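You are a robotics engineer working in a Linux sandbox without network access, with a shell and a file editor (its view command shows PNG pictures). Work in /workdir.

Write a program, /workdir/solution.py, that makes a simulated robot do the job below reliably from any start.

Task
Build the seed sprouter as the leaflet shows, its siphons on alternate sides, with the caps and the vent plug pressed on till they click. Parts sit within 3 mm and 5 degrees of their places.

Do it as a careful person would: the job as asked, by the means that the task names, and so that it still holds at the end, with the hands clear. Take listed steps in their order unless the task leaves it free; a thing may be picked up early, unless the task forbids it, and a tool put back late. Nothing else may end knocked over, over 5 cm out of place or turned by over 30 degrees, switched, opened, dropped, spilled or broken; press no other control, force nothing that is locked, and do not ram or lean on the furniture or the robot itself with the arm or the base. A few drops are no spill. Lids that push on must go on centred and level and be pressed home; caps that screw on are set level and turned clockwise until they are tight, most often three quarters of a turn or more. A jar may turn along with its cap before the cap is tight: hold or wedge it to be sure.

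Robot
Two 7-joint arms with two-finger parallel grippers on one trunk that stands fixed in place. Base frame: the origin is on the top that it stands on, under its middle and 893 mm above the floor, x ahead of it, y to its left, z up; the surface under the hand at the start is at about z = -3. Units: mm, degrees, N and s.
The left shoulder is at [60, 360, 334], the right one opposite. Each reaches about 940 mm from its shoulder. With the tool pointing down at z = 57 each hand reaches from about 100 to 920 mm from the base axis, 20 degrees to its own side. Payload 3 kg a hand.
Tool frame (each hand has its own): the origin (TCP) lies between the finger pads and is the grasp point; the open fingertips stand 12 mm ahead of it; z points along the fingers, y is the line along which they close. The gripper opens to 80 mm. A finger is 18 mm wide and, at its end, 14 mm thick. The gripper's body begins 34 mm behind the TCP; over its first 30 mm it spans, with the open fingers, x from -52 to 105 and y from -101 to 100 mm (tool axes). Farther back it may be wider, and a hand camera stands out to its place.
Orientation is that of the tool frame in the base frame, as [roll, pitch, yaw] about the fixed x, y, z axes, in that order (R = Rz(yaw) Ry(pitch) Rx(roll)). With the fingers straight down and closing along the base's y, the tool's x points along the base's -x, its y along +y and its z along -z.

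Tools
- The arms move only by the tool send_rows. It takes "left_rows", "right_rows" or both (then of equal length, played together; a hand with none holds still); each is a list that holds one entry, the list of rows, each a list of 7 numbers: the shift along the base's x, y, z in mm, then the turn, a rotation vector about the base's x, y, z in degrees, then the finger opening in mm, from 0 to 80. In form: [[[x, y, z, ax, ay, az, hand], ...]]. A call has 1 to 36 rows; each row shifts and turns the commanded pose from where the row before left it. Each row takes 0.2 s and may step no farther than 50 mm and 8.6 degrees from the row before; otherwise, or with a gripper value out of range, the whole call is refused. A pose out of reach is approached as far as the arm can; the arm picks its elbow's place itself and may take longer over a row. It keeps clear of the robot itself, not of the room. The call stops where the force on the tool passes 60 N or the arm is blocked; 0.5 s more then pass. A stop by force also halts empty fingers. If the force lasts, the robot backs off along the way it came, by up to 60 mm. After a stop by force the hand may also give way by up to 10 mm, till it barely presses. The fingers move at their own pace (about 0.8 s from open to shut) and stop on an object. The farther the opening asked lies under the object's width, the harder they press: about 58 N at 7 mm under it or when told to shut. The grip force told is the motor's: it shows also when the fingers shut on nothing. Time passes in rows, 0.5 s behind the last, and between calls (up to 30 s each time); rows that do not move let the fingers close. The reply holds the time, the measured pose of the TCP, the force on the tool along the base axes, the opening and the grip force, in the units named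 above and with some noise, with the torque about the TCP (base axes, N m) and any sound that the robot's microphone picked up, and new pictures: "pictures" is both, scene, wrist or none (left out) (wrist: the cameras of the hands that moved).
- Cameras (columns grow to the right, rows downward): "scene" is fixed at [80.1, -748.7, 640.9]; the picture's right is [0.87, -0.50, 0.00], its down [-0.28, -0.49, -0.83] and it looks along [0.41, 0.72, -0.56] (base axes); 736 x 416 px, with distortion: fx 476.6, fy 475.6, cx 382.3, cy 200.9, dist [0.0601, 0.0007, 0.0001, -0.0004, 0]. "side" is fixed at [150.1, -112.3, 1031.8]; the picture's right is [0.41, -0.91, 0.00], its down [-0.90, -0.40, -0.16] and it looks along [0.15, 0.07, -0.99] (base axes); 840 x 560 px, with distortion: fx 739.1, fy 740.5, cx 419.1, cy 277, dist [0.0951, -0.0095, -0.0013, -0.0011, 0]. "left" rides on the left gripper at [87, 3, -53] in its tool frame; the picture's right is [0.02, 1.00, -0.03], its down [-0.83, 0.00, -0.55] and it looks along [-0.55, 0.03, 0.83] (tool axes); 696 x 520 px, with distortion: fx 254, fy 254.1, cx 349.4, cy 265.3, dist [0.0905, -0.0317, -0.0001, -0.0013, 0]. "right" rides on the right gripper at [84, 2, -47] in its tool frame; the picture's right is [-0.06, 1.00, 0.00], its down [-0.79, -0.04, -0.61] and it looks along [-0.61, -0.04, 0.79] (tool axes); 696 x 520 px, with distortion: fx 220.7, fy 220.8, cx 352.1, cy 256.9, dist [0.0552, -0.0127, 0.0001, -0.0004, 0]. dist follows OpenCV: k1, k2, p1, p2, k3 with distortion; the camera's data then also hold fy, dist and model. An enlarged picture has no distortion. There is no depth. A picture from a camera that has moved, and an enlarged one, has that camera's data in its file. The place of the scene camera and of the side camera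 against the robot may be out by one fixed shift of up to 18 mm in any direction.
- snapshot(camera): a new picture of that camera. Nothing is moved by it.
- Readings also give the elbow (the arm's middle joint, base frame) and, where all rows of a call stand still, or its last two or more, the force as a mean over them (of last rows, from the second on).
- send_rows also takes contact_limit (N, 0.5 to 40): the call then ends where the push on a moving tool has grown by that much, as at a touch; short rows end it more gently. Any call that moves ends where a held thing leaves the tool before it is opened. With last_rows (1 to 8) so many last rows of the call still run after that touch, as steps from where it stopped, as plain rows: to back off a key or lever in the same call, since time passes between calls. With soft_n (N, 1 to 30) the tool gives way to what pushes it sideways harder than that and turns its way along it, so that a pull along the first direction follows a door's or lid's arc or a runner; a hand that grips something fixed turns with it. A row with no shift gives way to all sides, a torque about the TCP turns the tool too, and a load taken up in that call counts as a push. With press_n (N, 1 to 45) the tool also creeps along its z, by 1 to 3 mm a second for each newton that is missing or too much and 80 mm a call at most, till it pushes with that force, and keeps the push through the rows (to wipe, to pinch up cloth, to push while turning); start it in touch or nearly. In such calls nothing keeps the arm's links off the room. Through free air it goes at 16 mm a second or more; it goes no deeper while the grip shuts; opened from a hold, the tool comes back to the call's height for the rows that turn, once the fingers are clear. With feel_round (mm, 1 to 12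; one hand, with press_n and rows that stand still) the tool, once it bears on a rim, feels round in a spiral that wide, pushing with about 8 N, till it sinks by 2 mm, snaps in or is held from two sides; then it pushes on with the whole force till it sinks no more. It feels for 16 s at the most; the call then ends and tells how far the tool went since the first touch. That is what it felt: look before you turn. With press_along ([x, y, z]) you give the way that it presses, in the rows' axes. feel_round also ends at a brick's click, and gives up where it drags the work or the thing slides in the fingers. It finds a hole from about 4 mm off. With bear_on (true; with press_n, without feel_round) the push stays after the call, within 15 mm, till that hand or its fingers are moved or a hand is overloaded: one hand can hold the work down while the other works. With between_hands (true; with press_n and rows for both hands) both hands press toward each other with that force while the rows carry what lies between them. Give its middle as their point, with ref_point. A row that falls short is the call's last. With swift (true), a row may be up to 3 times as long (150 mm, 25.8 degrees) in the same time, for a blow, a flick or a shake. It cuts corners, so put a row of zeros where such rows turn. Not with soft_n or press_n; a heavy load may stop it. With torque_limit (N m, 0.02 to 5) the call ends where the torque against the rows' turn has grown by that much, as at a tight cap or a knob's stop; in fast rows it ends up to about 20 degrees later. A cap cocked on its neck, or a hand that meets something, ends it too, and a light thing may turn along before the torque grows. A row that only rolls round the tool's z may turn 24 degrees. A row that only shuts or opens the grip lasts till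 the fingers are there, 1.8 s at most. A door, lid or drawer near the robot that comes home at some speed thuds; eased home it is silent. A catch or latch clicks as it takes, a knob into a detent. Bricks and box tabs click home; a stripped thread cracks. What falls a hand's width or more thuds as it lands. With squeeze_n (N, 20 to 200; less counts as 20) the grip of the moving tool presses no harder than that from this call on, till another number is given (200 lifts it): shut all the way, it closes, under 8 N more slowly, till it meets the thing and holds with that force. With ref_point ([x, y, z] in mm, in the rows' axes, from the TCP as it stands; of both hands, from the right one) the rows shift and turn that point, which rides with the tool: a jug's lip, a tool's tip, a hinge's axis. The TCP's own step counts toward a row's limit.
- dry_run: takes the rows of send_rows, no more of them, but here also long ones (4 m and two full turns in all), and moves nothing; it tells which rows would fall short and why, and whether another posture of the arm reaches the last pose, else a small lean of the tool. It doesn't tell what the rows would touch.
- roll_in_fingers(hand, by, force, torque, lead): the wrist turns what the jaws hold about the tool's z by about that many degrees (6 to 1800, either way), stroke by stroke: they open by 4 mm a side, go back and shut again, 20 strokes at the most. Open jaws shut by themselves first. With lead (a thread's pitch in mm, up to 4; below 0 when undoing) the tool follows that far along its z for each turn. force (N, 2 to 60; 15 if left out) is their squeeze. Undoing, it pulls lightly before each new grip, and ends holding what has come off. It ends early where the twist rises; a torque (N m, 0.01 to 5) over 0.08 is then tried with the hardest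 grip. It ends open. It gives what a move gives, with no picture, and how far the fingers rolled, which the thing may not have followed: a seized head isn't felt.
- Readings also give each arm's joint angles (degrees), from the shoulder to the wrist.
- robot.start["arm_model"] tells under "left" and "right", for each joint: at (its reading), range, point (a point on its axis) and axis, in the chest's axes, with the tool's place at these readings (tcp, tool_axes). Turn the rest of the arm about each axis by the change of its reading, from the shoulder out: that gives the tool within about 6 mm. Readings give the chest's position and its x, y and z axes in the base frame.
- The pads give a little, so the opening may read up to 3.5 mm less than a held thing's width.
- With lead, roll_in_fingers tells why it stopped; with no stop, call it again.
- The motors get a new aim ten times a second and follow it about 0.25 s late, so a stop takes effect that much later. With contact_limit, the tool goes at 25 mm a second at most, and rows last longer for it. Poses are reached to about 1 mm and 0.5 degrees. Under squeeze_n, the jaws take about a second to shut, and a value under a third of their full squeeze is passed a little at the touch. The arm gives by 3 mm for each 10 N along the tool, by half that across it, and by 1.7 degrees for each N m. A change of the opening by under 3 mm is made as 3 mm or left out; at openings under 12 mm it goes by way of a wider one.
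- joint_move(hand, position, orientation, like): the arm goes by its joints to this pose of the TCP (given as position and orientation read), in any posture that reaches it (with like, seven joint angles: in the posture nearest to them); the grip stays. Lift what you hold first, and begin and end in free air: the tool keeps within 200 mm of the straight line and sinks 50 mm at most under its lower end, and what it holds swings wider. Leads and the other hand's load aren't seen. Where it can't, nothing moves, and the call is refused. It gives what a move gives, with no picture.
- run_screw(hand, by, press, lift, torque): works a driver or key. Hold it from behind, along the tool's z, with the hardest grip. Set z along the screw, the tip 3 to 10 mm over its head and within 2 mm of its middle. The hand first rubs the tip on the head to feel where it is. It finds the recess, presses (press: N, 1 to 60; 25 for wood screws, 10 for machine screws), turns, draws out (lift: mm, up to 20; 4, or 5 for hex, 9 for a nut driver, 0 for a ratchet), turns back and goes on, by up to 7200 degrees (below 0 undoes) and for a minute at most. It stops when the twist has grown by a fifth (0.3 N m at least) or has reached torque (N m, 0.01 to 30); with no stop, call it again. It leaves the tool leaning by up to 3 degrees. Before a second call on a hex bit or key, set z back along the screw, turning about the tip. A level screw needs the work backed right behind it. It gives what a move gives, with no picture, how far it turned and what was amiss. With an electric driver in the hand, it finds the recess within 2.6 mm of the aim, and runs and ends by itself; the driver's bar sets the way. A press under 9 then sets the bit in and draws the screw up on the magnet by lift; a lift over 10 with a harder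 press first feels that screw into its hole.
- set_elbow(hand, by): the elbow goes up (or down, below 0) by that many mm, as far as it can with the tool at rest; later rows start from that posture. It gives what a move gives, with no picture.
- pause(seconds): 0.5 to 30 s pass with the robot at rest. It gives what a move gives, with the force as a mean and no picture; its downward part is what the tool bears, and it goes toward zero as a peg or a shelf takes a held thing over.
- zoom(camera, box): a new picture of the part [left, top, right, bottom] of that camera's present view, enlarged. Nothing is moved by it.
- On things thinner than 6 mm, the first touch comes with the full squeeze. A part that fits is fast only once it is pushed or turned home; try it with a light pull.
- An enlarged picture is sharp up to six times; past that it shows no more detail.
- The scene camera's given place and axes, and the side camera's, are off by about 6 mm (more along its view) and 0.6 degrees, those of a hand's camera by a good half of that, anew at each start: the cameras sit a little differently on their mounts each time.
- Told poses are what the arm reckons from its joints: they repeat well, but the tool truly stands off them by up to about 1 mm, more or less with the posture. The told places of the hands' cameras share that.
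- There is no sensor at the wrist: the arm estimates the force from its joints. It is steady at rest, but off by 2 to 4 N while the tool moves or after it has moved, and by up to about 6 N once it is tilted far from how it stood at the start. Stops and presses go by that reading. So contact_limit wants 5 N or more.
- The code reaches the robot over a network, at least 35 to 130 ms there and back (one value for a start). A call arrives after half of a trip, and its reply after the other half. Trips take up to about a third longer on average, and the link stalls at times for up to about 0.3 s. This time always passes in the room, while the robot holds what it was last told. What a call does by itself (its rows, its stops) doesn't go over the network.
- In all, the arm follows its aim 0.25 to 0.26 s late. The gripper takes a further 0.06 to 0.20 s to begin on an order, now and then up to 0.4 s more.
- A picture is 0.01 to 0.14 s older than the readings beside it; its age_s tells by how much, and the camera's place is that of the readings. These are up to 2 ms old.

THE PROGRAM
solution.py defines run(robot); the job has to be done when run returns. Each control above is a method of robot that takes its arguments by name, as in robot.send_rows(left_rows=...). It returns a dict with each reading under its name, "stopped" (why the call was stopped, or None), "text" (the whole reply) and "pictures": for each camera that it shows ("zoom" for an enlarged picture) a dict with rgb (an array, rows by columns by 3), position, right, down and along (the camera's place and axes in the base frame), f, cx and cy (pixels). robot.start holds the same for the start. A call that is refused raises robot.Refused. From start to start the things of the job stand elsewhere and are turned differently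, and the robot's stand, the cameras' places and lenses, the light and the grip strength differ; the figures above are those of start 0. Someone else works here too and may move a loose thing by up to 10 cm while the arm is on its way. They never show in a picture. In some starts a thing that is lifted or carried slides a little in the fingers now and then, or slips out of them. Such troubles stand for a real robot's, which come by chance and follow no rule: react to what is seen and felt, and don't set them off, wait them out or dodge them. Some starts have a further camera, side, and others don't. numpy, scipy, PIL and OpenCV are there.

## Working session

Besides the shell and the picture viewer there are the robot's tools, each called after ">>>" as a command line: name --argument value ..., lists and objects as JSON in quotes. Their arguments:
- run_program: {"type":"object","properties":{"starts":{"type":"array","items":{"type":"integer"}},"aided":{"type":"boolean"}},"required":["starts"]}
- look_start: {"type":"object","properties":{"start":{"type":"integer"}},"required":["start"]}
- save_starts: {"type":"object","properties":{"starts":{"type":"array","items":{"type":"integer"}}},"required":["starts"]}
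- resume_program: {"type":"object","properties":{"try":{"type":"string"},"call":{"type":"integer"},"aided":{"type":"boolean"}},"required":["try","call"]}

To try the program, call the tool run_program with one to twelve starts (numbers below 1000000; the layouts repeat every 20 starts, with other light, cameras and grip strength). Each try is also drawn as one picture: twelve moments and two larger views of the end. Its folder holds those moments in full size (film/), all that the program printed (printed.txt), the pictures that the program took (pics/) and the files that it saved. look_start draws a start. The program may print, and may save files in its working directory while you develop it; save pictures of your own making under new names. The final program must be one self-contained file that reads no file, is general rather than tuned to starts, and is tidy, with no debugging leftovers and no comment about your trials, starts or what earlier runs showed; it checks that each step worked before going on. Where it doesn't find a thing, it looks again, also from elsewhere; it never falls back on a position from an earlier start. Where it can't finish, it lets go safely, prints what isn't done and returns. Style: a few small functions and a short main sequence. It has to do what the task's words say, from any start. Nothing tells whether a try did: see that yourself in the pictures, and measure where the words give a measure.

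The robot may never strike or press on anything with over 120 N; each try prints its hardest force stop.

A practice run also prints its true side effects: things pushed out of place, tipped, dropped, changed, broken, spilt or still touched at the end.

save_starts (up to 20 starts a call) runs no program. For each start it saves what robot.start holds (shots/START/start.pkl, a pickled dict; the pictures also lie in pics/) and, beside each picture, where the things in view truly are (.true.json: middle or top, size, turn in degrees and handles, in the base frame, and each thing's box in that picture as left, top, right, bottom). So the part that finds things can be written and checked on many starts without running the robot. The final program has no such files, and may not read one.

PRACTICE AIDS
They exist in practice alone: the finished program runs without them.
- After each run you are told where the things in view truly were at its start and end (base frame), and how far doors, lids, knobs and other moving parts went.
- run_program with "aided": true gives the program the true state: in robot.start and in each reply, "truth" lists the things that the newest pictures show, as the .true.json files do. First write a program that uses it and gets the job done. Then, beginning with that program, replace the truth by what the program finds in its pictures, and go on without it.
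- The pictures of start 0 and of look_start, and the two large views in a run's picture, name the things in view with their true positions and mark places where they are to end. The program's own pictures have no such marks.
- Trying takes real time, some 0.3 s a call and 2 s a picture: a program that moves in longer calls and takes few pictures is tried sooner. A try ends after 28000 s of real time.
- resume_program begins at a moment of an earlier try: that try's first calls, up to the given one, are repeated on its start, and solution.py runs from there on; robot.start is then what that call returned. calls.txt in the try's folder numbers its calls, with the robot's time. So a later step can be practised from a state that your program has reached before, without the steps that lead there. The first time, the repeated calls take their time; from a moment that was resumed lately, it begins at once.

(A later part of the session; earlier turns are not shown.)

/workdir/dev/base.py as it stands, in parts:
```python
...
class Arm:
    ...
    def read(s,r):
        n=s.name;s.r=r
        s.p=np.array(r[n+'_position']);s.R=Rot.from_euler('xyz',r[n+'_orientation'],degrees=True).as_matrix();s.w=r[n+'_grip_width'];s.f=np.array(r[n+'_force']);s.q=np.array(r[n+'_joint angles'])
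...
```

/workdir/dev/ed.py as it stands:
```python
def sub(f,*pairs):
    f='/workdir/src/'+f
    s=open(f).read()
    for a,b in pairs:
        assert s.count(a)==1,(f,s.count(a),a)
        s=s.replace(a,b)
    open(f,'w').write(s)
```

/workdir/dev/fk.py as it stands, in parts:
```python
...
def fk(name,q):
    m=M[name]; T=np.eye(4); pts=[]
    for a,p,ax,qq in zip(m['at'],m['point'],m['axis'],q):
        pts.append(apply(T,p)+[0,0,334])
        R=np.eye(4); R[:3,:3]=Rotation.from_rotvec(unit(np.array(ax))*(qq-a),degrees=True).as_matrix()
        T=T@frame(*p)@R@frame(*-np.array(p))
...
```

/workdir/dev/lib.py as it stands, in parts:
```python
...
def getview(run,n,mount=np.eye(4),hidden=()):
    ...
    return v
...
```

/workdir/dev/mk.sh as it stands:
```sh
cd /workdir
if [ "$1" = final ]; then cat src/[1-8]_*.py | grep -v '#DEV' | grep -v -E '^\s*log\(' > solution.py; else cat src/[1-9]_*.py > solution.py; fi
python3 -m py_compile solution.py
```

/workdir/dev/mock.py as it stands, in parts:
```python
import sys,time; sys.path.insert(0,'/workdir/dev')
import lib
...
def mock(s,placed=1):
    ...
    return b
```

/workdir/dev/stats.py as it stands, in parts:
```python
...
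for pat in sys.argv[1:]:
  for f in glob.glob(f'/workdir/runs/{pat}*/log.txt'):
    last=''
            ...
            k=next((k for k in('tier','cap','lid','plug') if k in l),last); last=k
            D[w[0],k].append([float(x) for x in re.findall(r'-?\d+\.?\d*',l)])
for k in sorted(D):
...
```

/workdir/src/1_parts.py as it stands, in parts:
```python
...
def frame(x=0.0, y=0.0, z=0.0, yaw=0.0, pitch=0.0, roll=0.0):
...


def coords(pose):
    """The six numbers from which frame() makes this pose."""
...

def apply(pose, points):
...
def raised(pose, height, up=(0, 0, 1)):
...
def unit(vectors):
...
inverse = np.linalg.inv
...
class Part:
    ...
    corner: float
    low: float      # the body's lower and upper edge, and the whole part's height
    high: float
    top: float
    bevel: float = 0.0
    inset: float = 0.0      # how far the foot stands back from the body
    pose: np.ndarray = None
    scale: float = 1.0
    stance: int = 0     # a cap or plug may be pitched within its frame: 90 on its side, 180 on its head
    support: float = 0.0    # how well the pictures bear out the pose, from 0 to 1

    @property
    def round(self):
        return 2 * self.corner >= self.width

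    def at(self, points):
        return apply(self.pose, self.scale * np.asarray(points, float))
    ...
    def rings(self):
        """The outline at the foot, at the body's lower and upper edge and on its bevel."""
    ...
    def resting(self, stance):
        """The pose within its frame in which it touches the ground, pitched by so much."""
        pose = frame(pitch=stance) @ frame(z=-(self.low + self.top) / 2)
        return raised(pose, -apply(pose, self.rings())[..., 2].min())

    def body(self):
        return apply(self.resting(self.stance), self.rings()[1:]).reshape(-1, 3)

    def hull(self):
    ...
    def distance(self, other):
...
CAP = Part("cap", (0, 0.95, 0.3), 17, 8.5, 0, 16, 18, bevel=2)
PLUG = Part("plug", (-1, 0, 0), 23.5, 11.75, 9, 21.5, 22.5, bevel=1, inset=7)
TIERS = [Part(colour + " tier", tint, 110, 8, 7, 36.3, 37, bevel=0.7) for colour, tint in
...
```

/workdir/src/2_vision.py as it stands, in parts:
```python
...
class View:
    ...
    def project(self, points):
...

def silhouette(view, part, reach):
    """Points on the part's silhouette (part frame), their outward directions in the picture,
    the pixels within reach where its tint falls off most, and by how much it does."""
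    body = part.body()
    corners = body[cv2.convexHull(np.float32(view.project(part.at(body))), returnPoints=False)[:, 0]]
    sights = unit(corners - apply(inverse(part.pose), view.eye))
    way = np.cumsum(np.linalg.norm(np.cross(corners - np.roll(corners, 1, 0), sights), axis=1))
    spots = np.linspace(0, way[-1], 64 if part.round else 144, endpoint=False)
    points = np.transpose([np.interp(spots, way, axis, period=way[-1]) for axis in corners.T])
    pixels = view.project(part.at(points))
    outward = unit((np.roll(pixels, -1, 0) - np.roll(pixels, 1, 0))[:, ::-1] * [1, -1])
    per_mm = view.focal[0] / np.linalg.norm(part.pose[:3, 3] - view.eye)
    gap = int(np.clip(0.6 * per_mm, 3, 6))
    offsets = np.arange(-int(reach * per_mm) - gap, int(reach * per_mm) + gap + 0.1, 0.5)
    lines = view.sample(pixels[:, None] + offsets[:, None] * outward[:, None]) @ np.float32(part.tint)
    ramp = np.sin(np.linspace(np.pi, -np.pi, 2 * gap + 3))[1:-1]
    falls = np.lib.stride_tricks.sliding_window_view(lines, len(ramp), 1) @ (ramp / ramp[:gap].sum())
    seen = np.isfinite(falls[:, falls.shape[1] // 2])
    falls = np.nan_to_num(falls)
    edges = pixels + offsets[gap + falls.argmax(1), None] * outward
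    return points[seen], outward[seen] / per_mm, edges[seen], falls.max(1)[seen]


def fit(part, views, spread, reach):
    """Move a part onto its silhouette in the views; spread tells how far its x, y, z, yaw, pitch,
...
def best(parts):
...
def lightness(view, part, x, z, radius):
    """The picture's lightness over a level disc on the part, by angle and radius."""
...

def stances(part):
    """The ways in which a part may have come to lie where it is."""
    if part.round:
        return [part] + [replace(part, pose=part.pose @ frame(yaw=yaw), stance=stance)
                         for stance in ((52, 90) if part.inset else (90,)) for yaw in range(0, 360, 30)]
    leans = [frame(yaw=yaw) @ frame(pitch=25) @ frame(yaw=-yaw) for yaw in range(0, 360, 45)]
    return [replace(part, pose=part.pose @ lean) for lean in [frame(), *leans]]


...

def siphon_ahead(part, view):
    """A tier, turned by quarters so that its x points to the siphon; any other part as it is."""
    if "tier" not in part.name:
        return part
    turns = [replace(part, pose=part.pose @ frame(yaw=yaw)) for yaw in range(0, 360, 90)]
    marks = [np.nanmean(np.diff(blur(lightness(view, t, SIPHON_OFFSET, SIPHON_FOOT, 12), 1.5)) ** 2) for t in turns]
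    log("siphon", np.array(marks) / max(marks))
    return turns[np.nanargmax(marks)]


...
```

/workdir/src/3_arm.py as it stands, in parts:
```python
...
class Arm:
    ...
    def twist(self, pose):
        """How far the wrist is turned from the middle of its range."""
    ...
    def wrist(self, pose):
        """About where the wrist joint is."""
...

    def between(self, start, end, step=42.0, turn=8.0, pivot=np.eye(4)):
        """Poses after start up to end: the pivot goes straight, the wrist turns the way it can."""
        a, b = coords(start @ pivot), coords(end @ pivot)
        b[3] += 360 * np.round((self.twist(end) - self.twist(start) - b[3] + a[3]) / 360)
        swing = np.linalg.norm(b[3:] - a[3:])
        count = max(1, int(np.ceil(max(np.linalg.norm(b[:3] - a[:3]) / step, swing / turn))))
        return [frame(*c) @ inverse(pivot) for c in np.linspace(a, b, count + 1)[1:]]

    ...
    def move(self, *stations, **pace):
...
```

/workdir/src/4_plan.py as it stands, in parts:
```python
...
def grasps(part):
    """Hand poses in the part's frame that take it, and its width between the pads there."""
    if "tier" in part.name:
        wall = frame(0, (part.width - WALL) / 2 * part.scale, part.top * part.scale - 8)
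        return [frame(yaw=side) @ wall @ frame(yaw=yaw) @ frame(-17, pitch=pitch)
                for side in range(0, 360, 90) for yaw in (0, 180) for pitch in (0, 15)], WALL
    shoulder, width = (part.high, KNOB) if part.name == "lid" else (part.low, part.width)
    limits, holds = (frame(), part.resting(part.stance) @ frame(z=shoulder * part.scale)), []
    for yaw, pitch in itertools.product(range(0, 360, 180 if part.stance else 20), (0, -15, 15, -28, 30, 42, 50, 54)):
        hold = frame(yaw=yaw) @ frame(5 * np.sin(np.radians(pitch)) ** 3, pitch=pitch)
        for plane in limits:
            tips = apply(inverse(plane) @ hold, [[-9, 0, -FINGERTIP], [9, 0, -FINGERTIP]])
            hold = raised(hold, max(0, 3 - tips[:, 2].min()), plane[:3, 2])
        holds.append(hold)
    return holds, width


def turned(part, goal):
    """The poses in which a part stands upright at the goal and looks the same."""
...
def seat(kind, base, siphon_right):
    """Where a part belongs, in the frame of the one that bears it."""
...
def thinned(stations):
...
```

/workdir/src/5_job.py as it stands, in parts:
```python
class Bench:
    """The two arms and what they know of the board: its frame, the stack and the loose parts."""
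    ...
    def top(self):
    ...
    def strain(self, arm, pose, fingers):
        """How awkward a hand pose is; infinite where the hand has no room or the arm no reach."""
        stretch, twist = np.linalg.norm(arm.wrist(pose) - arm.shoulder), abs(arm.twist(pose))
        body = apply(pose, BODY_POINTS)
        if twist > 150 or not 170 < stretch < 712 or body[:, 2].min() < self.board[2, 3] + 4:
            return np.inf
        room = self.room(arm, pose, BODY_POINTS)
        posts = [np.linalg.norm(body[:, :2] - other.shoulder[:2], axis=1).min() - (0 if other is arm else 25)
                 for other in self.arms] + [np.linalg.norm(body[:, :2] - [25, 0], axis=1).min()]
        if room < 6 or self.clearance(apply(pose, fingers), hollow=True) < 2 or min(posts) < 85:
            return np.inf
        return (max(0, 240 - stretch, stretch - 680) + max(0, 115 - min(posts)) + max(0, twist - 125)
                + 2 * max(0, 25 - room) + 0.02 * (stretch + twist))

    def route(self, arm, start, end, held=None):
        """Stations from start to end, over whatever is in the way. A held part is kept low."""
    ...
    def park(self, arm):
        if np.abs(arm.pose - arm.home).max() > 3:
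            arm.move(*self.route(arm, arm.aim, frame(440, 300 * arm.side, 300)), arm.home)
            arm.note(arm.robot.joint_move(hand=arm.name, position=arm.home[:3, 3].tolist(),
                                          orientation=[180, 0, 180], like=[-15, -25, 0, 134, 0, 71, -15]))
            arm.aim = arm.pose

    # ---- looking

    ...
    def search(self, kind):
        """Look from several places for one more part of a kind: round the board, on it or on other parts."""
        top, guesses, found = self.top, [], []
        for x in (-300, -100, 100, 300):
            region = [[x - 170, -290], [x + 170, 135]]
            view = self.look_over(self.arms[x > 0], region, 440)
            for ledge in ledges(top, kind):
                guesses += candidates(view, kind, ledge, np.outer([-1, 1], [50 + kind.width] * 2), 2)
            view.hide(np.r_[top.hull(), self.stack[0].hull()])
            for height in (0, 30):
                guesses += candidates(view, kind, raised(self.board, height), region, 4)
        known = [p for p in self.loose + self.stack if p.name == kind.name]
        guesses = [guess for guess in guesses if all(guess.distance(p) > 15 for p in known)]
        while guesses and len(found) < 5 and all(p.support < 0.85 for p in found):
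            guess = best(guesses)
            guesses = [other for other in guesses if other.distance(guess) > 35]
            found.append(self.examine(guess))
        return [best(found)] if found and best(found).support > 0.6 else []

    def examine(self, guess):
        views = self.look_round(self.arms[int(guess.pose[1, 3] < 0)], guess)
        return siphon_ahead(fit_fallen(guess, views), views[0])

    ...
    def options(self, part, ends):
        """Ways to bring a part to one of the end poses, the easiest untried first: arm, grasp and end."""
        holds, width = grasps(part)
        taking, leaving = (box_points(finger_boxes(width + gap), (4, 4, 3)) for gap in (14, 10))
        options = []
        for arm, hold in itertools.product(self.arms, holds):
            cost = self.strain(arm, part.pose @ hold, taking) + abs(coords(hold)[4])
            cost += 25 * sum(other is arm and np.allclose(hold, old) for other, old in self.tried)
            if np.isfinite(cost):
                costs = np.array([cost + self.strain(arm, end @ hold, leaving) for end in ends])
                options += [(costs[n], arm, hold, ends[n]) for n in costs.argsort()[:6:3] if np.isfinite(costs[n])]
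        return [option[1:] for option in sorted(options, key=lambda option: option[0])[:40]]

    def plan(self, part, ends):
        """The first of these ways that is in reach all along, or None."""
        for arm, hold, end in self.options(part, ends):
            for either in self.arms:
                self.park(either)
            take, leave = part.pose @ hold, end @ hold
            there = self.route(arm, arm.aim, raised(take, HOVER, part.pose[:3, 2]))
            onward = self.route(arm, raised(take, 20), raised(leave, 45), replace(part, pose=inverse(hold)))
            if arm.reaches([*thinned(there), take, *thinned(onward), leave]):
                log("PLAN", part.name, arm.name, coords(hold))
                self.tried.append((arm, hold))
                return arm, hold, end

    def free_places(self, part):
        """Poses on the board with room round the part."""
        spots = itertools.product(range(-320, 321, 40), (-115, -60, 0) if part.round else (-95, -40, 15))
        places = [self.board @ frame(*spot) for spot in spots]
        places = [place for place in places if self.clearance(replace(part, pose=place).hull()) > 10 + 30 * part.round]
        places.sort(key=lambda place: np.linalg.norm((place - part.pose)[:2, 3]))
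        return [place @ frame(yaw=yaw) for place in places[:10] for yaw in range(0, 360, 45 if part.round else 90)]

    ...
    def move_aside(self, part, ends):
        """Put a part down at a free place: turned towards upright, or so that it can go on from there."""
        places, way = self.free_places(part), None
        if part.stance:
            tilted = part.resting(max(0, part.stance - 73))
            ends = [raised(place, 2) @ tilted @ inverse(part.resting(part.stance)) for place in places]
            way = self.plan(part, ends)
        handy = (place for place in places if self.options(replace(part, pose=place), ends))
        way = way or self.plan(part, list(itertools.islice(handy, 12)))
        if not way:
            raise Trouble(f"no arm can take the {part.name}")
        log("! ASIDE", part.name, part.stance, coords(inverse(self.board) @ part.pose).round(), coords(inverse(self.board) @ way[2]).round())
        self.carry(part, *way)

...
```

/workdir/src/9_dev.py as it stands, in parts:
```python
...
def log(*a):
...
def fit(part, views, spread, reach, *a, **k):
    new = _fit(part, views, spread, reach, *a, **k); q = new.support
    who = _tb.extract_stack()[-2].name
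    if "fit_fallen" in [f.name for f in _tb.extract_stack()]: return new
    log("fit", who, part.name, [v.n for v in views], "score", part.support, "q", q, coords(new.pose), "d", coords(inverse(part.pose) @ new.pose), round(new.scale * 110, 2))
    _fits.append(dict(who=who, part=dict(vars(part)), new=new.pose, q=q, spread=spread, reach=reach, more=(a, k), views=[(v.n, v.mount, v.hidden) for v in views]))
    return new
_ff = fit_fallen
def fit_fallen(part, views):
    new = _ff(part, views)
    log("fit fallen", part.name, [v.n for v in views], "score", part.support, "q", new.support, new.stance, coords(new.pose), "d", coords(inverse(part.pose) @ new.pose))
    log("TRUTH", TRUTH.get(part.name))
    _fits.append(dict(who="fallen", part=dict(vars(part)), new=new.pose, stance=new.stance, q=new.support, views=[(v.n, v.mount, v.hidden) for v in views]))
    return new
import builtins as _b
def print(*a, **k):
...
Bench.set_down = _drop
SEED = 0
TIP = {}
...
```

View /tmp/o.png

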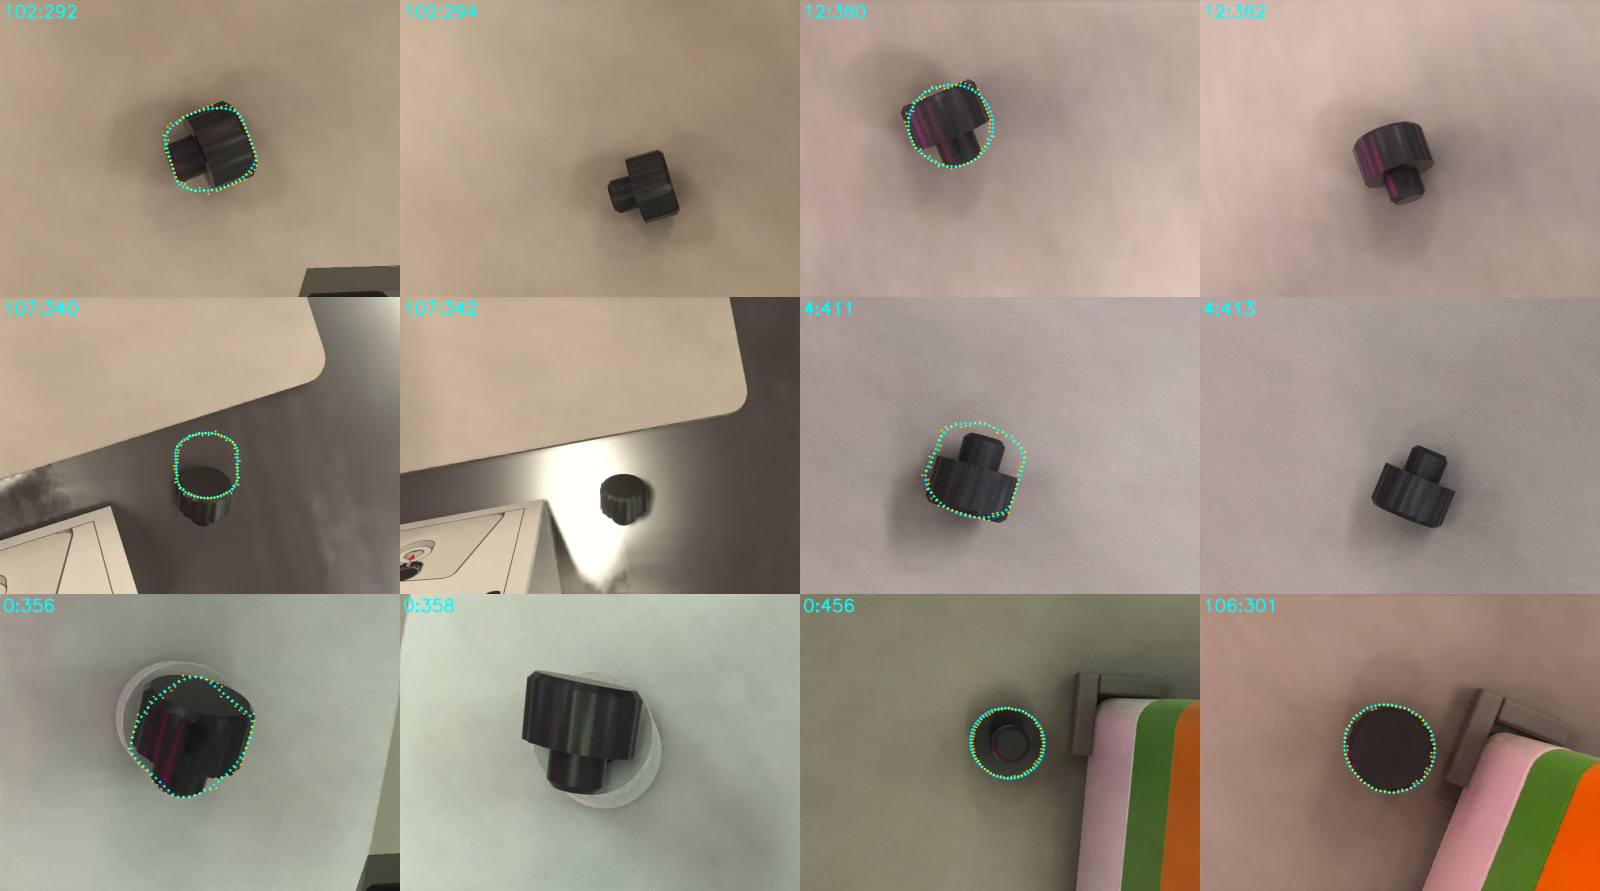

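```bash
cd /workdir && cat > /tmp/e.py <<'E'
import sys; sys.path.insert(0,'/workdir/dev')
from ed import sub
sub('1_parts.py',
('''    def body(self):
        return apply(self.resting(self.stance), self.rings()[1:]).reshape(-1, 3)
''','''    def pieces(self):
        """The convex pieces that make its silhouette: the body, and the stem of a fallen plug."""
        foot, *body = self.rings()
        pieces = [body, [foot, foot + [0, 0, self.low]]] if self.stance and self.inset else [body]
        return [apply(self.resting(self.stance), np.concatenate(piece)) for piece in pieces]
'''),
('bevel=1, inset=7)','bevel=1, inset=6.1)'),
('stance: int = 0     #','stance: float = 0.0     #'))
s=open('/workdir/src/2_vision.py').read()
a=s.index('def silhouette'); b=s.index('    per_mm = view.focal')
s=s[:a]+'''def contour(view, part):
    """Yields points on the part's silhouette, in its own frame, each with its outward direction in the picture."""
    pieces = part.pieces()
    shapes = [np.float32(view.project(part.at(piece))) for piece in pieces]
    for piece, shape in zip(pieces, shapes):
        corners = piece[cv2.convexHull(shape, returnPoints=False)[:, 0]]
        sights = unit(corners - apply(inverse(part.pose), view.eye))
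        way = np.cumsum(np.linalg.norm(np.cross(corners - np.roll(corners, 1, 0), sights), axis=1))
        spots = np.linspace(0, way[-1], 64 if part.round else 144, endpoint=False)
        points = np.transpose([np.interp(spots, way, axis, period=way[-1]) for axis in corners.T])
        pixels = view.project(part.at(points))
        outward = unit((np.roll(pixels, -1, 0) - np.roll(pixels, 1, 0))[:, ::-1] * [1, -1])
        others = [cv2.convexHull(other) for other in shapes if other is not shape]
        for row, pixel in zip(np.c_[points, outward], pixels):
            if all(cv2.pointPolygonTest(other, pixel, True) < -2 for other in others):
                yield row


def silhouette(view, part, reach):
    """The points and directions of the part's contour, the pixels within reach where its tint
    falls off most, and by how much it does."""
    points, outward = np.hsplit(np.array(list(contour(view, part))), [3])
    pixels = view.project(part.at(points))
'''+s[b:]
a=s.index('def stances'); b=s.index('def siphon_ahead')
s=s[:a]+'''def fit_leaning(guess, views):
    """The pose of a tier or the lid, which may lean any way and lie at any height."""
    leans = [frame(yaw=yaw) @ frame(pitch=25) @ frame(yaw=-yaw) for yaw in range(0, 360, 45)]
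    fits = [replace(guess, pose=guess.pose @ lean) for lean in [frame(), *leans]]
    for reach in (25, 12, 5):
        fits = [fit(part, views, [15, 15, 15, 15, 15, 15, 0], reach) for part in fits]
    return siphon_ahead(best(fits), views[0])


def fit_fallen(guess, views):
    """The pose and stance of a cap or the plug, which may stand on either end or lie on its side."""
    fits = [guess] + [replace(guess, pose=guess.pose @ frame(yaw=yaw), stance=80) for yaw in range(0, 360, 30)]
    for reach in (8, 4):
        fits = [fit(part, views, [5, 5, 10, part.stance / 5, part.stance / 5, 0, 0], reach) for part in fits]
    log("STANCES", np.array([p.support for p in fits]))
    part = best(fits)
    if part.stance:
        stance = part.stance + coords(part.pose)[4]
        return replace(part, pose=part.pose @ part.resting(part.stance) @ inverse(part.resting(stance)), stance=stance)
    face = lightness(views[0], part, 0, part.top, part.width / 2 - 3)
    log("FACE", np.ptp(np.nanmean(face, 0)))
    if np.ptp(np.nanmean(face, 0)) > 4:
        return fit(replace(part, pose=raised(part.pose, part.low), stance=180), views, [5, 5, 10, 0, 0, 0, 0], 4)
    return part


'''+s[b:]
open('/workdir/src/2_vision.py','w').write(s)
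sub('5_job.py',
('''        return siphon_ahead(fit_fallen(guess, views), views[0])''','''        return fit_fallen(guess, views) if guess.round else fit_leaning(guess, views)'''),
('for height in (0, 30):','for height in [0] if kind.round else [0, 30]:'))
sub('9_dev.py',
('''if "fit_fallen" in [f.name for f in _tb.extract_stack()]''','''if {"fit_fallen", "fit_leaning"} & {f.name for f in _tb.extract_stack()}'''),
('''_ff = fit_fallen
''','''_ff, _fl = fit_fallen, fit_leaning
'''),
('new = _ff(part, views)','new = (_ff if part.round else _fl)(part, views)'),
('import builtins as _b','fit_leaning = fit_fallen\nimport builtins as _b'))
E
python3 /tmp/e.py && sh dev/mk.sh && cat > dev/fallen.py <<'E'
import sys; sys.path.insert(0,'/workdir/dev')
from mock import *
import lib
L=[]
lib.log=lambda *a: L.append(a)
for pat in sys.argv[1:]:
 for run in sorted(glob.glob(f'runs/{pat}*')):
  T={int(t[0]):t[1:] for t in ([float(x) for x in re.findall(r'-?\d+\.?\d*',l)] for l in open(run+'/log.txt') if l.startswith('TRUTH ('))}
  for e in fits(run):
    if e['who']=='fallen' and e['part']['name'] in('plug','cap'):
        t=T.get(e['views'][1][0]); k=PLUG if e['part']['name']=='plug' else CAP
        if e['q']<0.45 and not (t and np.hypot(*e['new'][:2,3]-t[:2])<40): continue
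        L.clear(); p=fit_fallen(replace(k,pose=e['part']['pose'],scale=e['part']['scale']),[getview(run,*v) for v in e['views']])
        print(run[5:],e['views'][0][0],k.name,round(e['q'],2),round(e['stance']),'->',round(p.stance),round(p.support,2),coords(p.pose).round(1),np.sort(L[0][1])[-4:],[round(float(a[1]),1) for a in L[1:]],t)
E
python3 dev/fallen.py 022 020 019
```

```text
022_start0 311 plug 0.88 0 -> 1 0.88 [ 337.7 -190.2    5.1 -121.3   -0.    -0.9] [0.87 0.87 0.87 0.88] [] [338.0, -190.0, 17.0, 0.0]
022_start0 356 plug 0.62 52 -> 72 0.84 [ 349.3  -48.1  162.6 -171.    -0.    -0. ] [0.68 0.7  0.84 0.84] [] [353.0, -47.0, 174.0, 71.0]
022_start0 368 plug 0.49 180 -> 80 0.36 [ 293.3 -363.9  -19.2 -161.1    0.    -0.2] [0.29 0.32 0.34 0.36] [] [353.0, -47.0, 174.0, 71.0]
022_start0 407 plug 0.6 52 -> 72 0.88 [ 349.1  -48.1  161.6 -170.8   -0.     0. ] [0.68 0.69 0.88 0.88] [] [353.0, -47.0, 174.0, 71.0]
022_start0 419 plug 0.49 180 -> 101 0.36 [ 289.9 -370.1    5.1 -142.3    0.     1.2] [0.32 0.32 0.35 0.36] [] [353.0, -47.0, 174.0, 71.0]
022_start0 456 plug 0.89 180 -> 10 0.86 [ 327.  -139.2   -2.2   91.4   -0.4    4.1] [0.51 0.54 0.75 0.86] [] [329.0, -138.0, 17.0, 180.0]
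022_start102 292 plug 0.53 52 -> 91 0.89 [ 260.1 -202.3   -1.   125.8    0.    -0.2] [0.44 0.45 0.5  0.89] [] [262.0, -205.0, 11.0, 90.0]
022_start102 323 plug 0.52 180 -> 0 0.49 [ 262.2 -205.4   -4.8  -96.6    0.    -0. ] [0.39 0.43 0.45 0.49] [3.9] [262.0, -205.0, 11.0, 90.0]
022_start106 301 plug 0.88 0 -> 2 0.9 [ 281.6 -195.8    0.1  141.3   -0.1    1.6] [0.86 0.86 0.87 0.9 ] [] [281.0, -195.0, 11.0, 0.0]
022_start106 316 plug 0.88 0 -> 2 0.9 [ 281.6 -195.6   -0.6  141.4   -0.1    1.2] [0.87 0.87 0.88 0.9 ] [] [281.0, -195.0, 11.0, 0.0]
022_start106 331 plug 0.88 0 -> 1 0.89 [ 281.9 -195.3   -0.1  168.6   -0.     0.1] [0.87 0.88 0.89 0.89] [] [281.0, -195.0, 11.0, 0.0]
022_start107 279 plug 0.73 180 -> 180 0.75 [330.6 -56.4 161.4  10.2   0.   -0. ] [0.55 0.59 0.59 0.76] [5.0] [331.0, -56.0, 172.0, 180.0]
022_start107 340 plug 0.22 52 -> 79 0.25 [ 406.7  260.9   42.9 -169.6   -0.     0. ] [0.18 0.2  0.23 0.25] [] [428.0, 265.0, 8.0, 52.0]
022_start12 164 cap 0.93 0 -> 0 0.83 [ 249.9  225.9   -0.6 -102.1    0.    -0. ] [0.48 0.5  0.64 0.83] [0.2] [184.0, -79.0, 9.0, 0.0]
022_start12 264 cap 0.97 0 -> 0 0.96 [ 184.4  -79.1    0.6 -106.2   -0.    -0. ] [0.48 0.49 0.49 0.96] [0.4] [184.0, -79.0, 9.0, 0.0]
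022_start12 360 plug 0.56 180 -> 91 0.92 [ 201.2 -123.7    0.8 -127.1    0.     0. ] [0.55 0.92 0.92 0.92] [] [204.0, -120.0, 12.0, 90.0]
022_start12 412 plug 0.56 180 -> 91 0.93 [ 201.2 -123.8    0.4 -127.4    0.    -0. ] [0.55 0.93 0.93 0.93] [] [204.0, -120.0, 12.0, 90.0]
022_start3 310 plug 0.93 0 -> 1 0.95 [ 293.8 -328.4   -2.   152.    -0.     0.2] [0.8  0.8  0.93 0.95] [] [294.0, -328.0, 10.0, 0.0]
022_start3 341 plug 0.91 0 -> 0 0.93 [ 309.7 -226.7   -2.1  -76.5   -0.    -0. ] [0.82 0.91 0.92 0.93] [1.0] [310.0, -226.0, 10.0, 0.0]
022_start3 372 plug 0.88 0 -> 2 0.89 [ 313.2 -207.8   -3.1  166.1   -0.    -0.5] [0.88 0.89 0.89 0.89] [] [313.0, -208.0, 10.0, 0.0]
022_start4 310 plug 0.94 0 -> 0 0.94 [ 230.  -209.9    4.8  149.3   -0.     0.2] [0.92 0.93 0.93 0.94] [] [229.0, -210.0, 15.0, 0.0]
022_start4 355 plug 0.84 0 -> 14 0.86 [357.1  28.1 155.4 -50.4  -1.3   8. ] [0.73 0.81 0.85 0.86] [] [355.0, 26.0, 166.0, 0.0]
022_start4 361 plug 0.47 90 -> 85 0.42 [ 201.  -255.   -14.2 -143.3    0.     0. ] [0.34 0.35 0.36 0.42] [] [355.0, 26.0, 166.0, 0.0]
022_start4 411 plug 0.39 52 -> 91 0.47 [431.4 269.8  29.9 154.7   0.    0.4] [0.4  0.45 0.46 0.47] [] [436.0, 268.0, 16.0, 90.0]
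022_start4 417 plug 0.47 90 -> 92 0.38 [ 201.1 -254.7  -16.2 -145.5    0.    -0.1] [0.3  0.34 0.35 0.38] [] [436.0, 268.0, 16.0, 90.0]
022_start9 342 plug 0.91 0 -> 0 0.9 [ 238.  -298.8    1.1 -100.4    0.    -0. ] [0.89 0.89 0.9  0.9 ] [0.5] [238.0, -299.0, 13.0, 0.0]
022_start9 373 plug 0.82 180 -> 0 0.93 [ 286.2 -300.9   -6.   -82.1   -0.4   -2.9] [0.54 0.8  0.86 0.93] [] [287.0, -300.0, 13.0, 180.0]
022_start9 402 plug 0.8 180 -> -1 0.87 [ 320.7 -315.1   -4.8  -79.9   -5.8   -8.5] [0.77 0.84 0.84 0.87] [] [323.0, -312.0, 13.0, 180.0]
022_start9 436 plug 0.82 180 -> -2 0.88 [ 321.7 -308.5   -5.2   40.1   -3.5    6.5] [0.6  0.8  0.83 0.88] [] [322.0, -311.0, 13.0, 180.0]
022_start9 468 plug 0.81 180 -> 7 0.82 [ 321.4 -313.    -6.1   40.6   -0.    -0.5] [0.6  0.62 0.79 0.82] [] [322.0, -312.0, 13.0, 180.0]
022_start9 496 plug 0.82 180 -> -2 0.89 [ 282.2 -345.5   -5.8   24.2   -1.7    5. ] [0.58 0.79 0.86 0.89] [] [282.0, -347.0, 13.0, 180.0]
020_start7 586 plug 0.65 0 -> 53 0.8 [ 319.8  -71.7  145.4 -135.8   -0.2   -6.6] [0.7  0.71 0.75 0.8 ] [] None
020_start7 651 plug 0.64 180 -> 43 0.9 [ 224.1  -74.8    2.7 -176.1   -0.     0.4] [0.73 0.73 0.9  0.9 ] [] None
020_start7 701 plug 0.63 180 -> 45 0.9 [ 223.9  -74.6    2.7 -175.9   -0.     0.1] [0.71 0.71 0.9  0.9 ] [] None
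020_start9 279 cap 0.96 90 -> 90 0.96 [ 334.9 -234.9    1.5  -97.7    0.    -0. ] [0.89 0.95 0.95 0.96] [] None
020_start9 315 cap 0.95 0 -> 0 0.94 [ 340.7 -235.5    1.9  -97.     0.    -0. ] [0.52 0.53 0.55 0.94] [0.6] None
020_start9 443 plug 0.92 0 -> 2 0.92 [ 230.5 -309.8    1.1  173.6   -0.    -0.1] [0.87 0.89 0.9  0.92] [] None
019_start10 214 cap 0.86 0 -> 0 0.76 [250.7  53.4  -0.6 -87.6   0.    0. ] [0.48 0.52 0.54 0.76] [1.2] None
```

```bash
cd /workdir && cat > /tmp/e.py <<'E'
import sys; sys.path.insert(0,'/workdir/dev')
from ed import sub
sub('1_parts.py',('frame(z=-(self.low + self.top) / 2)','frame(z=-self.top / 2)'),('stance: float = 0.0     #','stance: int = 0         #'))
s=open('/workdir/src/2_vision.py').read()
a=s.index('def fit_fallen'); b=s.index('def siphon_ahead')
s=s[:a]+'''def fit_fallen(guess, views):
    """The pose and stance of a cap or the plug, which may stand on either end or lie on its side."""
    spread = [5, 5, 10, 0, 0, 0, 0]
    upright = fit(fit(guess, views, spread, 8), views, spread, 4)
    lying = [replace(guess, pose=guess.pose @ frame(yaw=yaw), stance=stance)
             for stance in ((53, 72, 90) if guess.inset else (90,)) for yaw in range(0, 360, 30)]
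    for reach in REACH:
        lying = [fit(part, views, [5, 5, 10, 15, 0, 0, 0], reach) for part in lying]
    log("STANCES", np.array([p.support for p in [upright, *lying]]))
    if best(lying).support > upright.support:
        return best(lying)
    face = lightness(views[0], upright, 0, guess.top, guess.width / 2 - 3)
    log("FACE", np.ptp(np.nanmean(face, 0)))
    if np.ptp(np.nanmean(face, 0)) > 4:
        return fit(replace(upright, pose=raised(upright.pose, guess.low), stance=180), views, spread, 4)
    return upright


'''+s[b:]
open('/workdir/src/2_vision.py','w').write(s)
E
python3 /tmp/e.py; sed -i 's/^L=\[\]/L=[]; lib.REACH=eval(os.environ.get("R","5,4"))/; s/        L.clear()/        if os.environ.get("LY") and (t[3] in (0,180) or np.hypot(*e["new"][:2,3]-t[:2])>40 if t else e["q"]>0.7 and not e["stance"]): continue\n        if 20<e["part"]["pose"][2,3]<45 and t: e["part"]["pose"][:3,3]=t[0]+1,t[1]-1,e["part"]["pose"][2,3]-30\n        L.clear()/' dev/fallen.py; (LY=1 R=5,4 python3 dev/fallen.py 022 020 019 > /tmp/1 & LY=1 R=8,4,4 python3 dev/fallen.py 022 020 019 >/tmp/2; wait; cat /tmp/1; echo; cat /tmp/2)
```

```text
022_start0 356 plug 0.62 52 -> 72 0.84 [ 353.4  -47.4  162.7 -171.1    0.    -0. ] [0.61 0.63 0.7  0.84] [] [353.0, -47.0, 174.0, 71.0]
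022_start0 407 plug 0.6 52 -> 72 0.88 [ 353.3  -47.4  161.7 -170.9   -0.     0. ] [0.61 0.65 0.68 0.88] [] [353.0, -47.0, 174.0, 71.0]
022_start102 292 plug 0.53 52 -> 90 0.89 [ 262.6 -205.9   -1.   125.7    0.     0. ] [0.73 0.73 0.89 0.89] [] [262.0, -205.0, 11.0, 90.0]
022_start102 323 plug 0.52 180 -> 90 0.91 [ 262.6 -206.    -1.3  125.6    0.     0. ] [0.74 0.89 0.9  0.91] [] [262.0, -205.0, 11.0, 90.0]
022_start107 340 plug 0.22 52 -> 53 0.77 [428.7 264.4  -3.1 176.5  -0.   -0. ] [0.76 0.76 0.77 0.77] [] [428.0, 265.0, 8.0, 52.0]
022_start12 360 plug 0.56 180 -> 90 0.92 [ 203.8 -120.2    0.9 -127.    -0.    -0. ] [0.69 0.69 0.92 0.92] [] [204.0, -120.0, 12.0, 90.0]
022_start12 412 plug 0.56 180 -> 90 0.93 [ 203.9 -120.3    0.4 -127.2    0.     0. ] [0.68 0.68 0.92 0.93] [] [204.0, -120.0, 12.0, 90.0]
022_start4 411 plug 0.39 52 -> 90 0.95 [436.4 267.5   5.5 -31.4  -0.   -0. ] [0.68 0.68 0.95 0.95] [] [436.0, 268.0, 16.0, 90.0]
020_start7 586 plug 0.65 0 -> 53 0.81 [ 323.1  -70.2  145.2 -130.7    0.     0. ] [0.66 0.81 0.81 0.81] [] None
020_start7 651 plug 0.64 180 -> 53 0.86 [ 227.1  -74.4    4.2 -175.3    0.    -0. ] [0.63 0.85 0.86 0.86] [] None
020_start7 701 plug 0.63 180 -> 53 0.86 [ 227.   -74.3    3.8 -175.4   -0.    -0. ] [0.62 0.64 0.86 0.86] [] None
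020_start9 279 cap 0.96 90 -> 90 0.96 [ 334.9 -234.9    1.6  -97.6   -0.    -0. ] [0.89 0.96 0.96 0.96] [] None

022_start0 356 plug 0.62 52 -> 72 0.84 [ 353.4  -47.4  162.7 -171.1   -0.    -0. ] [0.7  0.84 0.84 0.84] [] [353.0, -47.0, 174.0, 71.0]
022_start0 407 plug 0.6 52 -> 72 0.88 [ 353.3  -47.4  161.8 -170.9   -0.    -0. ] [0.69 0.88 0.88 0.88] [] [353.0, -47.0, 174.0, 71.0]
022_start102 292 plug 0.53 52 -> 90 0.89 [ 262.6 -205.9   -1.   125.7    0.     0. ] [0.73 0.89 0.89 0.89] [] [262.0, -205.0, 11.0, 90.0]
022_start102 323 plug 0.52 180 -> 90 0.9 [ 262.6 -206.    -1.5  125.7    0.    -0. ] [0.74 0.89 0.89 0.9 ] [] [262.0, -205.0, 11.0, 90.0]
022_start107 340 plug 0.22 52 -> 53 0.77 [428.7 264.4  -3.2 176.6  -0.   -0. ] [0.76 0.76 0.76 0.77] [] [428.0, 265.0, 8.0, 52.0]
022_start12 360 plug 0.56 180 -> 90 0.92 [ 203.8 -120.2    0.9 -127.     0.     0. ] [0.69 0.92 0.92 0.92] [] [204.0, -120.0, 12.0, 90.0]
022_start12 412 plug 0.56 180 -> 90 0.93 [ 203.9 -120.3    0.4 -127.2    0.     0. ] [0.68 0.93 0.93 0.93] [] [204.0, -120.0, 12.0, 90.0]
022_start4 411 plug 0.39 52 -> 90 0.95 [436.4 267.5   5.5 -31.4  -0.   -0. ] [0.68 0.94 0.95 0.95] [] [436.0, 268.0, 16.0, 90.0]
020_start7 586 plug 0.65 0 -> 53 0.81 [ 323.1  -70.2  145.2 -130.8    0.     0. ] [0.66 0.81 0.81 0.81] [] None
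020_start7 651 plug 0.64 180 -> 53 0.86 [ 227.1  -74.4    4.2 -175.2   -0.     0. ] [0.63 0.85 0.86 0.86] [] None
020_start7 701 plug 0.63 180 -> 53 0.86 [ 227.   -74.3    3.8 -175.4   -0.    -0. ] [0.62 0.64 0.86 0.86] [] None
020_start9 279 cap 0.96 90 -> 90 0.96 [ 334.9 -234.9    1.6  -97.6   -0.    -0. ] [0.89 0.96 0.96 0.96] [] None
```

```bash
cd /workdir && cat > /tmp/e.py <<'E'
import sys; sys.path.insert(0,'/workdir/dev')
from ed import sub
sub('2_vision.py',('in REACH:','in (8, 4, 4):'))
sub('3_arm.py',('''    def between(self''','''    def bend(self, pose):
        """About how far the wrist bends the hand down from the line of the forearm."""
        reach = self.wrist(pose) - self.shoulder
        forearm = np.interp(np.linalg.norm(reach), [250, 430, 600, 700], [68, 58, 42, 24])
        return 90 - forearm + np.degrees(np.arcsin(unit(reach)[2]) + np.arcsin(unit(reach[:2]) @ pose[:2, 2]))

    def between(self'''))
sub('4_plan.py',('180 if part.stance else 20)','180 if part.stance else 18)'))
sub('5_job.py',
('''        stretch, twist = np.linalg.norm(arm.wrist(pose) - arm.shoulder), abs(arm.twist(pose))
''','''        stretch, twist, bend = np.linalg.norm(arm.wrist(pose) - arm.shoulder), abs(arm.twist(pose)), arm.bend(pose)
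'''),
('if twist > 150 or not 170','if twist > 150 or bend < -8 or not 170'),
('''                + 2 * max(0, 25 - room) +''','''                + max(0, 5 - bend) + 2 * max(0, 25 - room) +'''),
('''            arm.move(*self.route(arm, arm.aim, frame(440, 300 * arm.side, 300)), arm.home)
''','''            try:
                arm.move(*self.route(arm, arm.aim, frame(440, 300 * arm.side, 300)), arm.home)
            except Trouble:
                if arm.pose[2, 3] < 170:
                    raise
'''),
('*thinned(onward), leave]):','*thinned(onward), leave, raised(leave, 120)]):'),
('''        places, way = self.free_places(part), None
        if part.stance:
            tilted = part.resting(max(0, part.stance - 73))
            ends = [raised(place, 2) @ tilted @ inverse(part.resting(part.stance)) for place in places]
            way = self.plan(part, ends)
        handy = (place for place in places if self.options(replace(part, pose=place), ends))
''','''        places, way = self.free_places(part), None
        if part.stance:
            tilted = part.resting(max(0, part.stance - 73))
            ends = [raised(place, 2) @ tilted @ inverse(part.resting(part.stance)) for place in places]
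            if part.stance == 180:
                turns = [replace(part, pose=part.pose @ frame(yaw=yaw)) for yaw in range(0, 360, 45)]
                part = max(turns, key=lambda turn: len(self.options(turn, ends[:16])))
            way = self.plan(part, ends)
        elsewhere = (replace(part, pose=place) for place in places)
        handy = (there.pose for there in elsewhere if there.distance(part) > 50 and self.options(there, ends))
'''),
('for place in places[:10] for','for place in places[:20:2] for'))
E
python3 /tmp/e.py && sh dev/mk.sh && cat > /tmp/a.py <<'E'
import sys; sys.path.insert(0,'/workdir/dev')
from fk import *
b=mock(2); 
for q in ([24,11,-1,167,6,1,-135],[19,0,39,168,-24,60,-5],[-14,35,3,137,-149,-28,12],[15,15,-8,167,-39,-3,19],[56,55,22,74,10,60,-111]):
    P,_=fk('right',q); print(q,b.arms[1].bend(P).round())
class A(Exception): pass
def carry(s,part,arm,hold,end): raise A((arm.name[0],int(round(coords(hold)[4])),coords(inverse(s.board)@end)[[0,1,4]].round().tolist()))
Bench.carry=carry
Bench.plan=lambda s,p,e:(s.options(p,e)+[None])[0]
b=mock(6,4)
for st in (0,53,90,180):
  for xy in ((240,-100),(83,-36),(0,-115),(-240,100)):
    o=[];t=time.time()
    for yaw in range(10,360,90) if st%180 else (0,):
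        p=replace(PLUG,pose=b.board@frame(*xy,0,yaw),stance=st); ends=turned(p,b.top.pose@seat(p,b.top,1))
        op=b.options(p,ends)
        if op: o.append(len(op)); continue
        try: b.move_aside(p,ends)
        except A as e: o.append(e.args[0])
        except Trouble: o.append('NO')
    print(st,xy,o,round(time.time()-t))
E
python3 /tmp/a.py; grep -B1 -A8 'PLAN plug' runs/022_start9/log.txt | tail -12 | cut -c1-170;  grep -E '^   5(0[5-9]|1[01]) ' runs/022_start9/log.txt | cut -c1-170
```

```text
[24, 11, -1, 167, 6, 1, -135] 1.0
[19, 0, 39, 168, -24, 60, -5] 55.0
[-14, 35, 3, 137, -149, -28, 12] 12.0
[15, 15, -8, 167, -39, -3, 19] -4.0
[56, 55, 22, 74, 10, 60, -111] 61.0
0 (240, -100) [40] 0
0 (83, -36) ['NO'] 6
0 (0, -115) [14] 0
0 (-240, 100) [40] 0
53 (240, -100) ['NO', 16, 'NO', ('r', 42, [240.0, 0.0, 0.0])] 5
53 (83, -36) ['NO', 'NO', 'NO', 'NO'] 11
53 (0, -115) ['NO', 1, 'NO', 6] 4
53 (-240, 100) ['NO', 1, 'NO', 12] 9
90 (240, -100) ['NO', 12, 'NO', ('r', 42, [240.0, 0.0, 0.0])] 5
90 (83, -36) ['NO', 'NO', 'NO', 'NO'] 10
90 (0, -115) ['NO', 'NO', 'NO', 1] 8
90 (-240, 100) ['NO', ('r', -28, [-240.0, 0.0, 0.0]), 'NO', 5] 7
180 (240, -100) [('r', -28, [328.0, -68.0, -73.0])] 0
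180 (83, -36) ['NO'] 2
180 (0, -115) ['NO'] 2
180 (-240, 100) [('r', -28, [-152.0, -52.0, -73.0])] 0
fit refind plug [475, 479] score 0.73 q 0.81 [ 321.95 -313.03    1.61  -91.06    0.     -0.  ] d [-2.49  0.12 -2.56  0.    0.   -0.  ] 109.69
--
   501 dry right_rows every row is in reach
PLAN plug right [ 2.25  0.   11.34  0.   50.    0.  ]
! ASIDE plug 180 [243. -33.   3.  22.   0.  -0.] [ 195.   -5.   13. -135.  -73.   -0.]
PRINT ! ASIDE plug 180 [243. -33.   3.  22.   0.  -0.] [ 195.   -5.   13. -135.  -73.   -0.]
   502 960.5 send_ r  [282.1, -350.6, 76.2] F [1.2, 0.3, 1.4] w 80.0 q [-19   4  -2 166  51  55   8] 
fit refind plug [503] score 0.82 q 0.94 [ 282.11 -346.97    4.69  -78.64   -0.     -0.  ] d [-0.42 -0.15 -0.   -0.01 -0.    0.  ] 109.69
   504 962.4 send_ r  [282.2, -350.6, 76.2] F [1.1, 0.3, 1.3] w 37.6 q [-19   4  -2 166  51  55   8] 
   505 964.0 send_ r  [281.7, -349.6, 46.2] F [0.8, -0.2, 2.1] w 37.6 q [-18  12  -1 164  55  52   3] 
   506 966.1 send_ r {'contact_limit': 12} [283.6, -348.9, 16.2] F [0.7, 0.4, 6.2] w 37.6 q [-19  20   0 160  59  49  -1] 
fit refind plug [503, 507] score 0.94 q 0.95 [ 282.04 -347.23    2.52  -78.64   -0.     -0.  ] d [ 0.25 -0.11 -2.17 -0.   -0.   -0.  ] 109.69
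   505 964.0 send_ r  [281.7, -349.6, 46.2] F [0.8, -0.2, 2.1] w 37.6 q [-18  12  -1 164  55  52   3] 
   506 966.1 send_ r {'contact_limit': 12} [283.6, -348.9, 16.2] F [0.7, 0.4, 6.2] w 37.6 q [-19  20   0 160  59  49  -1] 
   508 967.7 send_ r  [282.9, -349.4, 16.2] F [0.7, 0.4, 2.9] w 22.4 q [-19  20   0 161  59  49  -1] 
   510 969.5 send_ r  [282.6, -348.4, 35.7] F [-0.3, 0.6, 2.0] w 22.4 q [-18  15  -1 163  57  51   1] 
   511 976.5 send_ r  [325.6, -316.7, 66.2] F [-0.6, 1.7, 0.4] w 22.4 q [ -13   26    3  140 -152  -33   18] 
```

```bash
cd /workdir && cat > /tmp/e.py <<'E'
import sys; sys.path.insert(0,'/workdir/dev')
from ed import sub
sub('4_plan.py',('180 if part.stance else 18)','18)'))
sub('5_job.py',
('''            if np.isfinite(cost):
                costs = np.array([cost + self.strain(arm, end @ hold, leaving) for end in ends])
                options += [(costs[n], arm, hold, ends[n]) for n in costs.argsort()[:6:3] if np.isfinite(costs[n])]
''','''            level = [end for end in ends if np.isfinite(cost) and abs(end[2] @ hold[:, 1]) < 0.1]
            costs = np.array([cost + self.strain(arm, end @ hold, leaving) for end in level])
            options += [(costs[n], arm, hold, level[n]) for n in costs.argsort()[:6:3] if np.isfinite(costs[n])]
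'''))
E
python3 /tmp/e.py && sh dev/mk.sh && python3 /tmp/a.py | tail -16
```

```text
0 (240, -100) [40] 0
0 (83, -36) ['NO'] 6
0 (0, -115) [14] 0
0 (-240, 100) [40] 0
53 (240, -100) [('r', 50, [320.0, -60.0, 0.0]), 16, ('r', 50, [200.0, -60.0, 0.0]), ('r', 54, [320.0, -60.0, 0.0])] 18
53 (83, -36) ['NO', 'NO', 'NO', 'NO'] 48
53 (0, -115) [('l', -15, [-120.0, 0.0, 0.0]), 1, ('l', 0, [-160.0, -60.0, 0.0]), 6] 22
53 (-240, 100) [('r', -15, [-280.0, 0.0, 0.0]), 1, ('r', -15, [-240.0, 0.0, 0.0]), 12] 18
90 (240, -100) [('r', 50, [320.0, -60.0, 0.0]), 12, ('r', 50, [320.0, -60.0, 0.0]), ('r', 42, [240.0, 0.0, 0.0])] 20
90 (83, -36) ['NO', 'NO', 'NO', 'NO'] 54
90 (0, -115) [('l', -15, [-160.0, -60.0, 0.0]), ('l', -15, [-160.0, -60.0, 0.0]), ('l', 0, [-160.0, -60.0, 0.0]), 1] 41
90 (-240, 100) [('r', -15, [-280.0, 0.0, 0.0]), ('r', -28, [-240.0, 0.0, 0.0]), ('r', -15, [-240.0, 0.0, 0.0]), 5] 18
180 (240, -100) [('r', -28, [328.0, -68.0, -73.0])] 2
180 (83, -36) ['NO'] 15
180 (0, -115) [('l', -15, [-120.0, 0.0, 0.0])] 13
180 (-240, 100) [('r', -28, [-152.0, -52.0, -73.0])] 2
```

```bash
cd /workdir && cat > /tmp/e.py <<'E'
import sys; sys.path.insert(0,'/workdir/dev')
from ed import sub
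sub('4_plan.py',('''    limits, holds = (frame(), part.resting(part.stance) @ frame(z=shoulder * part.scale)), []
''','''    ground, underside, holds = frame(), part.resting(part.stance) @ frame(z=shoulder * part.scale), []
'''),('in limits:','in (ground, underside, ground):'),('50, 54)','50, 57)'))
E
python3 /tmp/e.py && sh dev/mk.sh && sed -i 's/^SEED = 0/SEED = 1/' src/9_dev.py && sh dev/mk.sh
```

```text
(no output)
```

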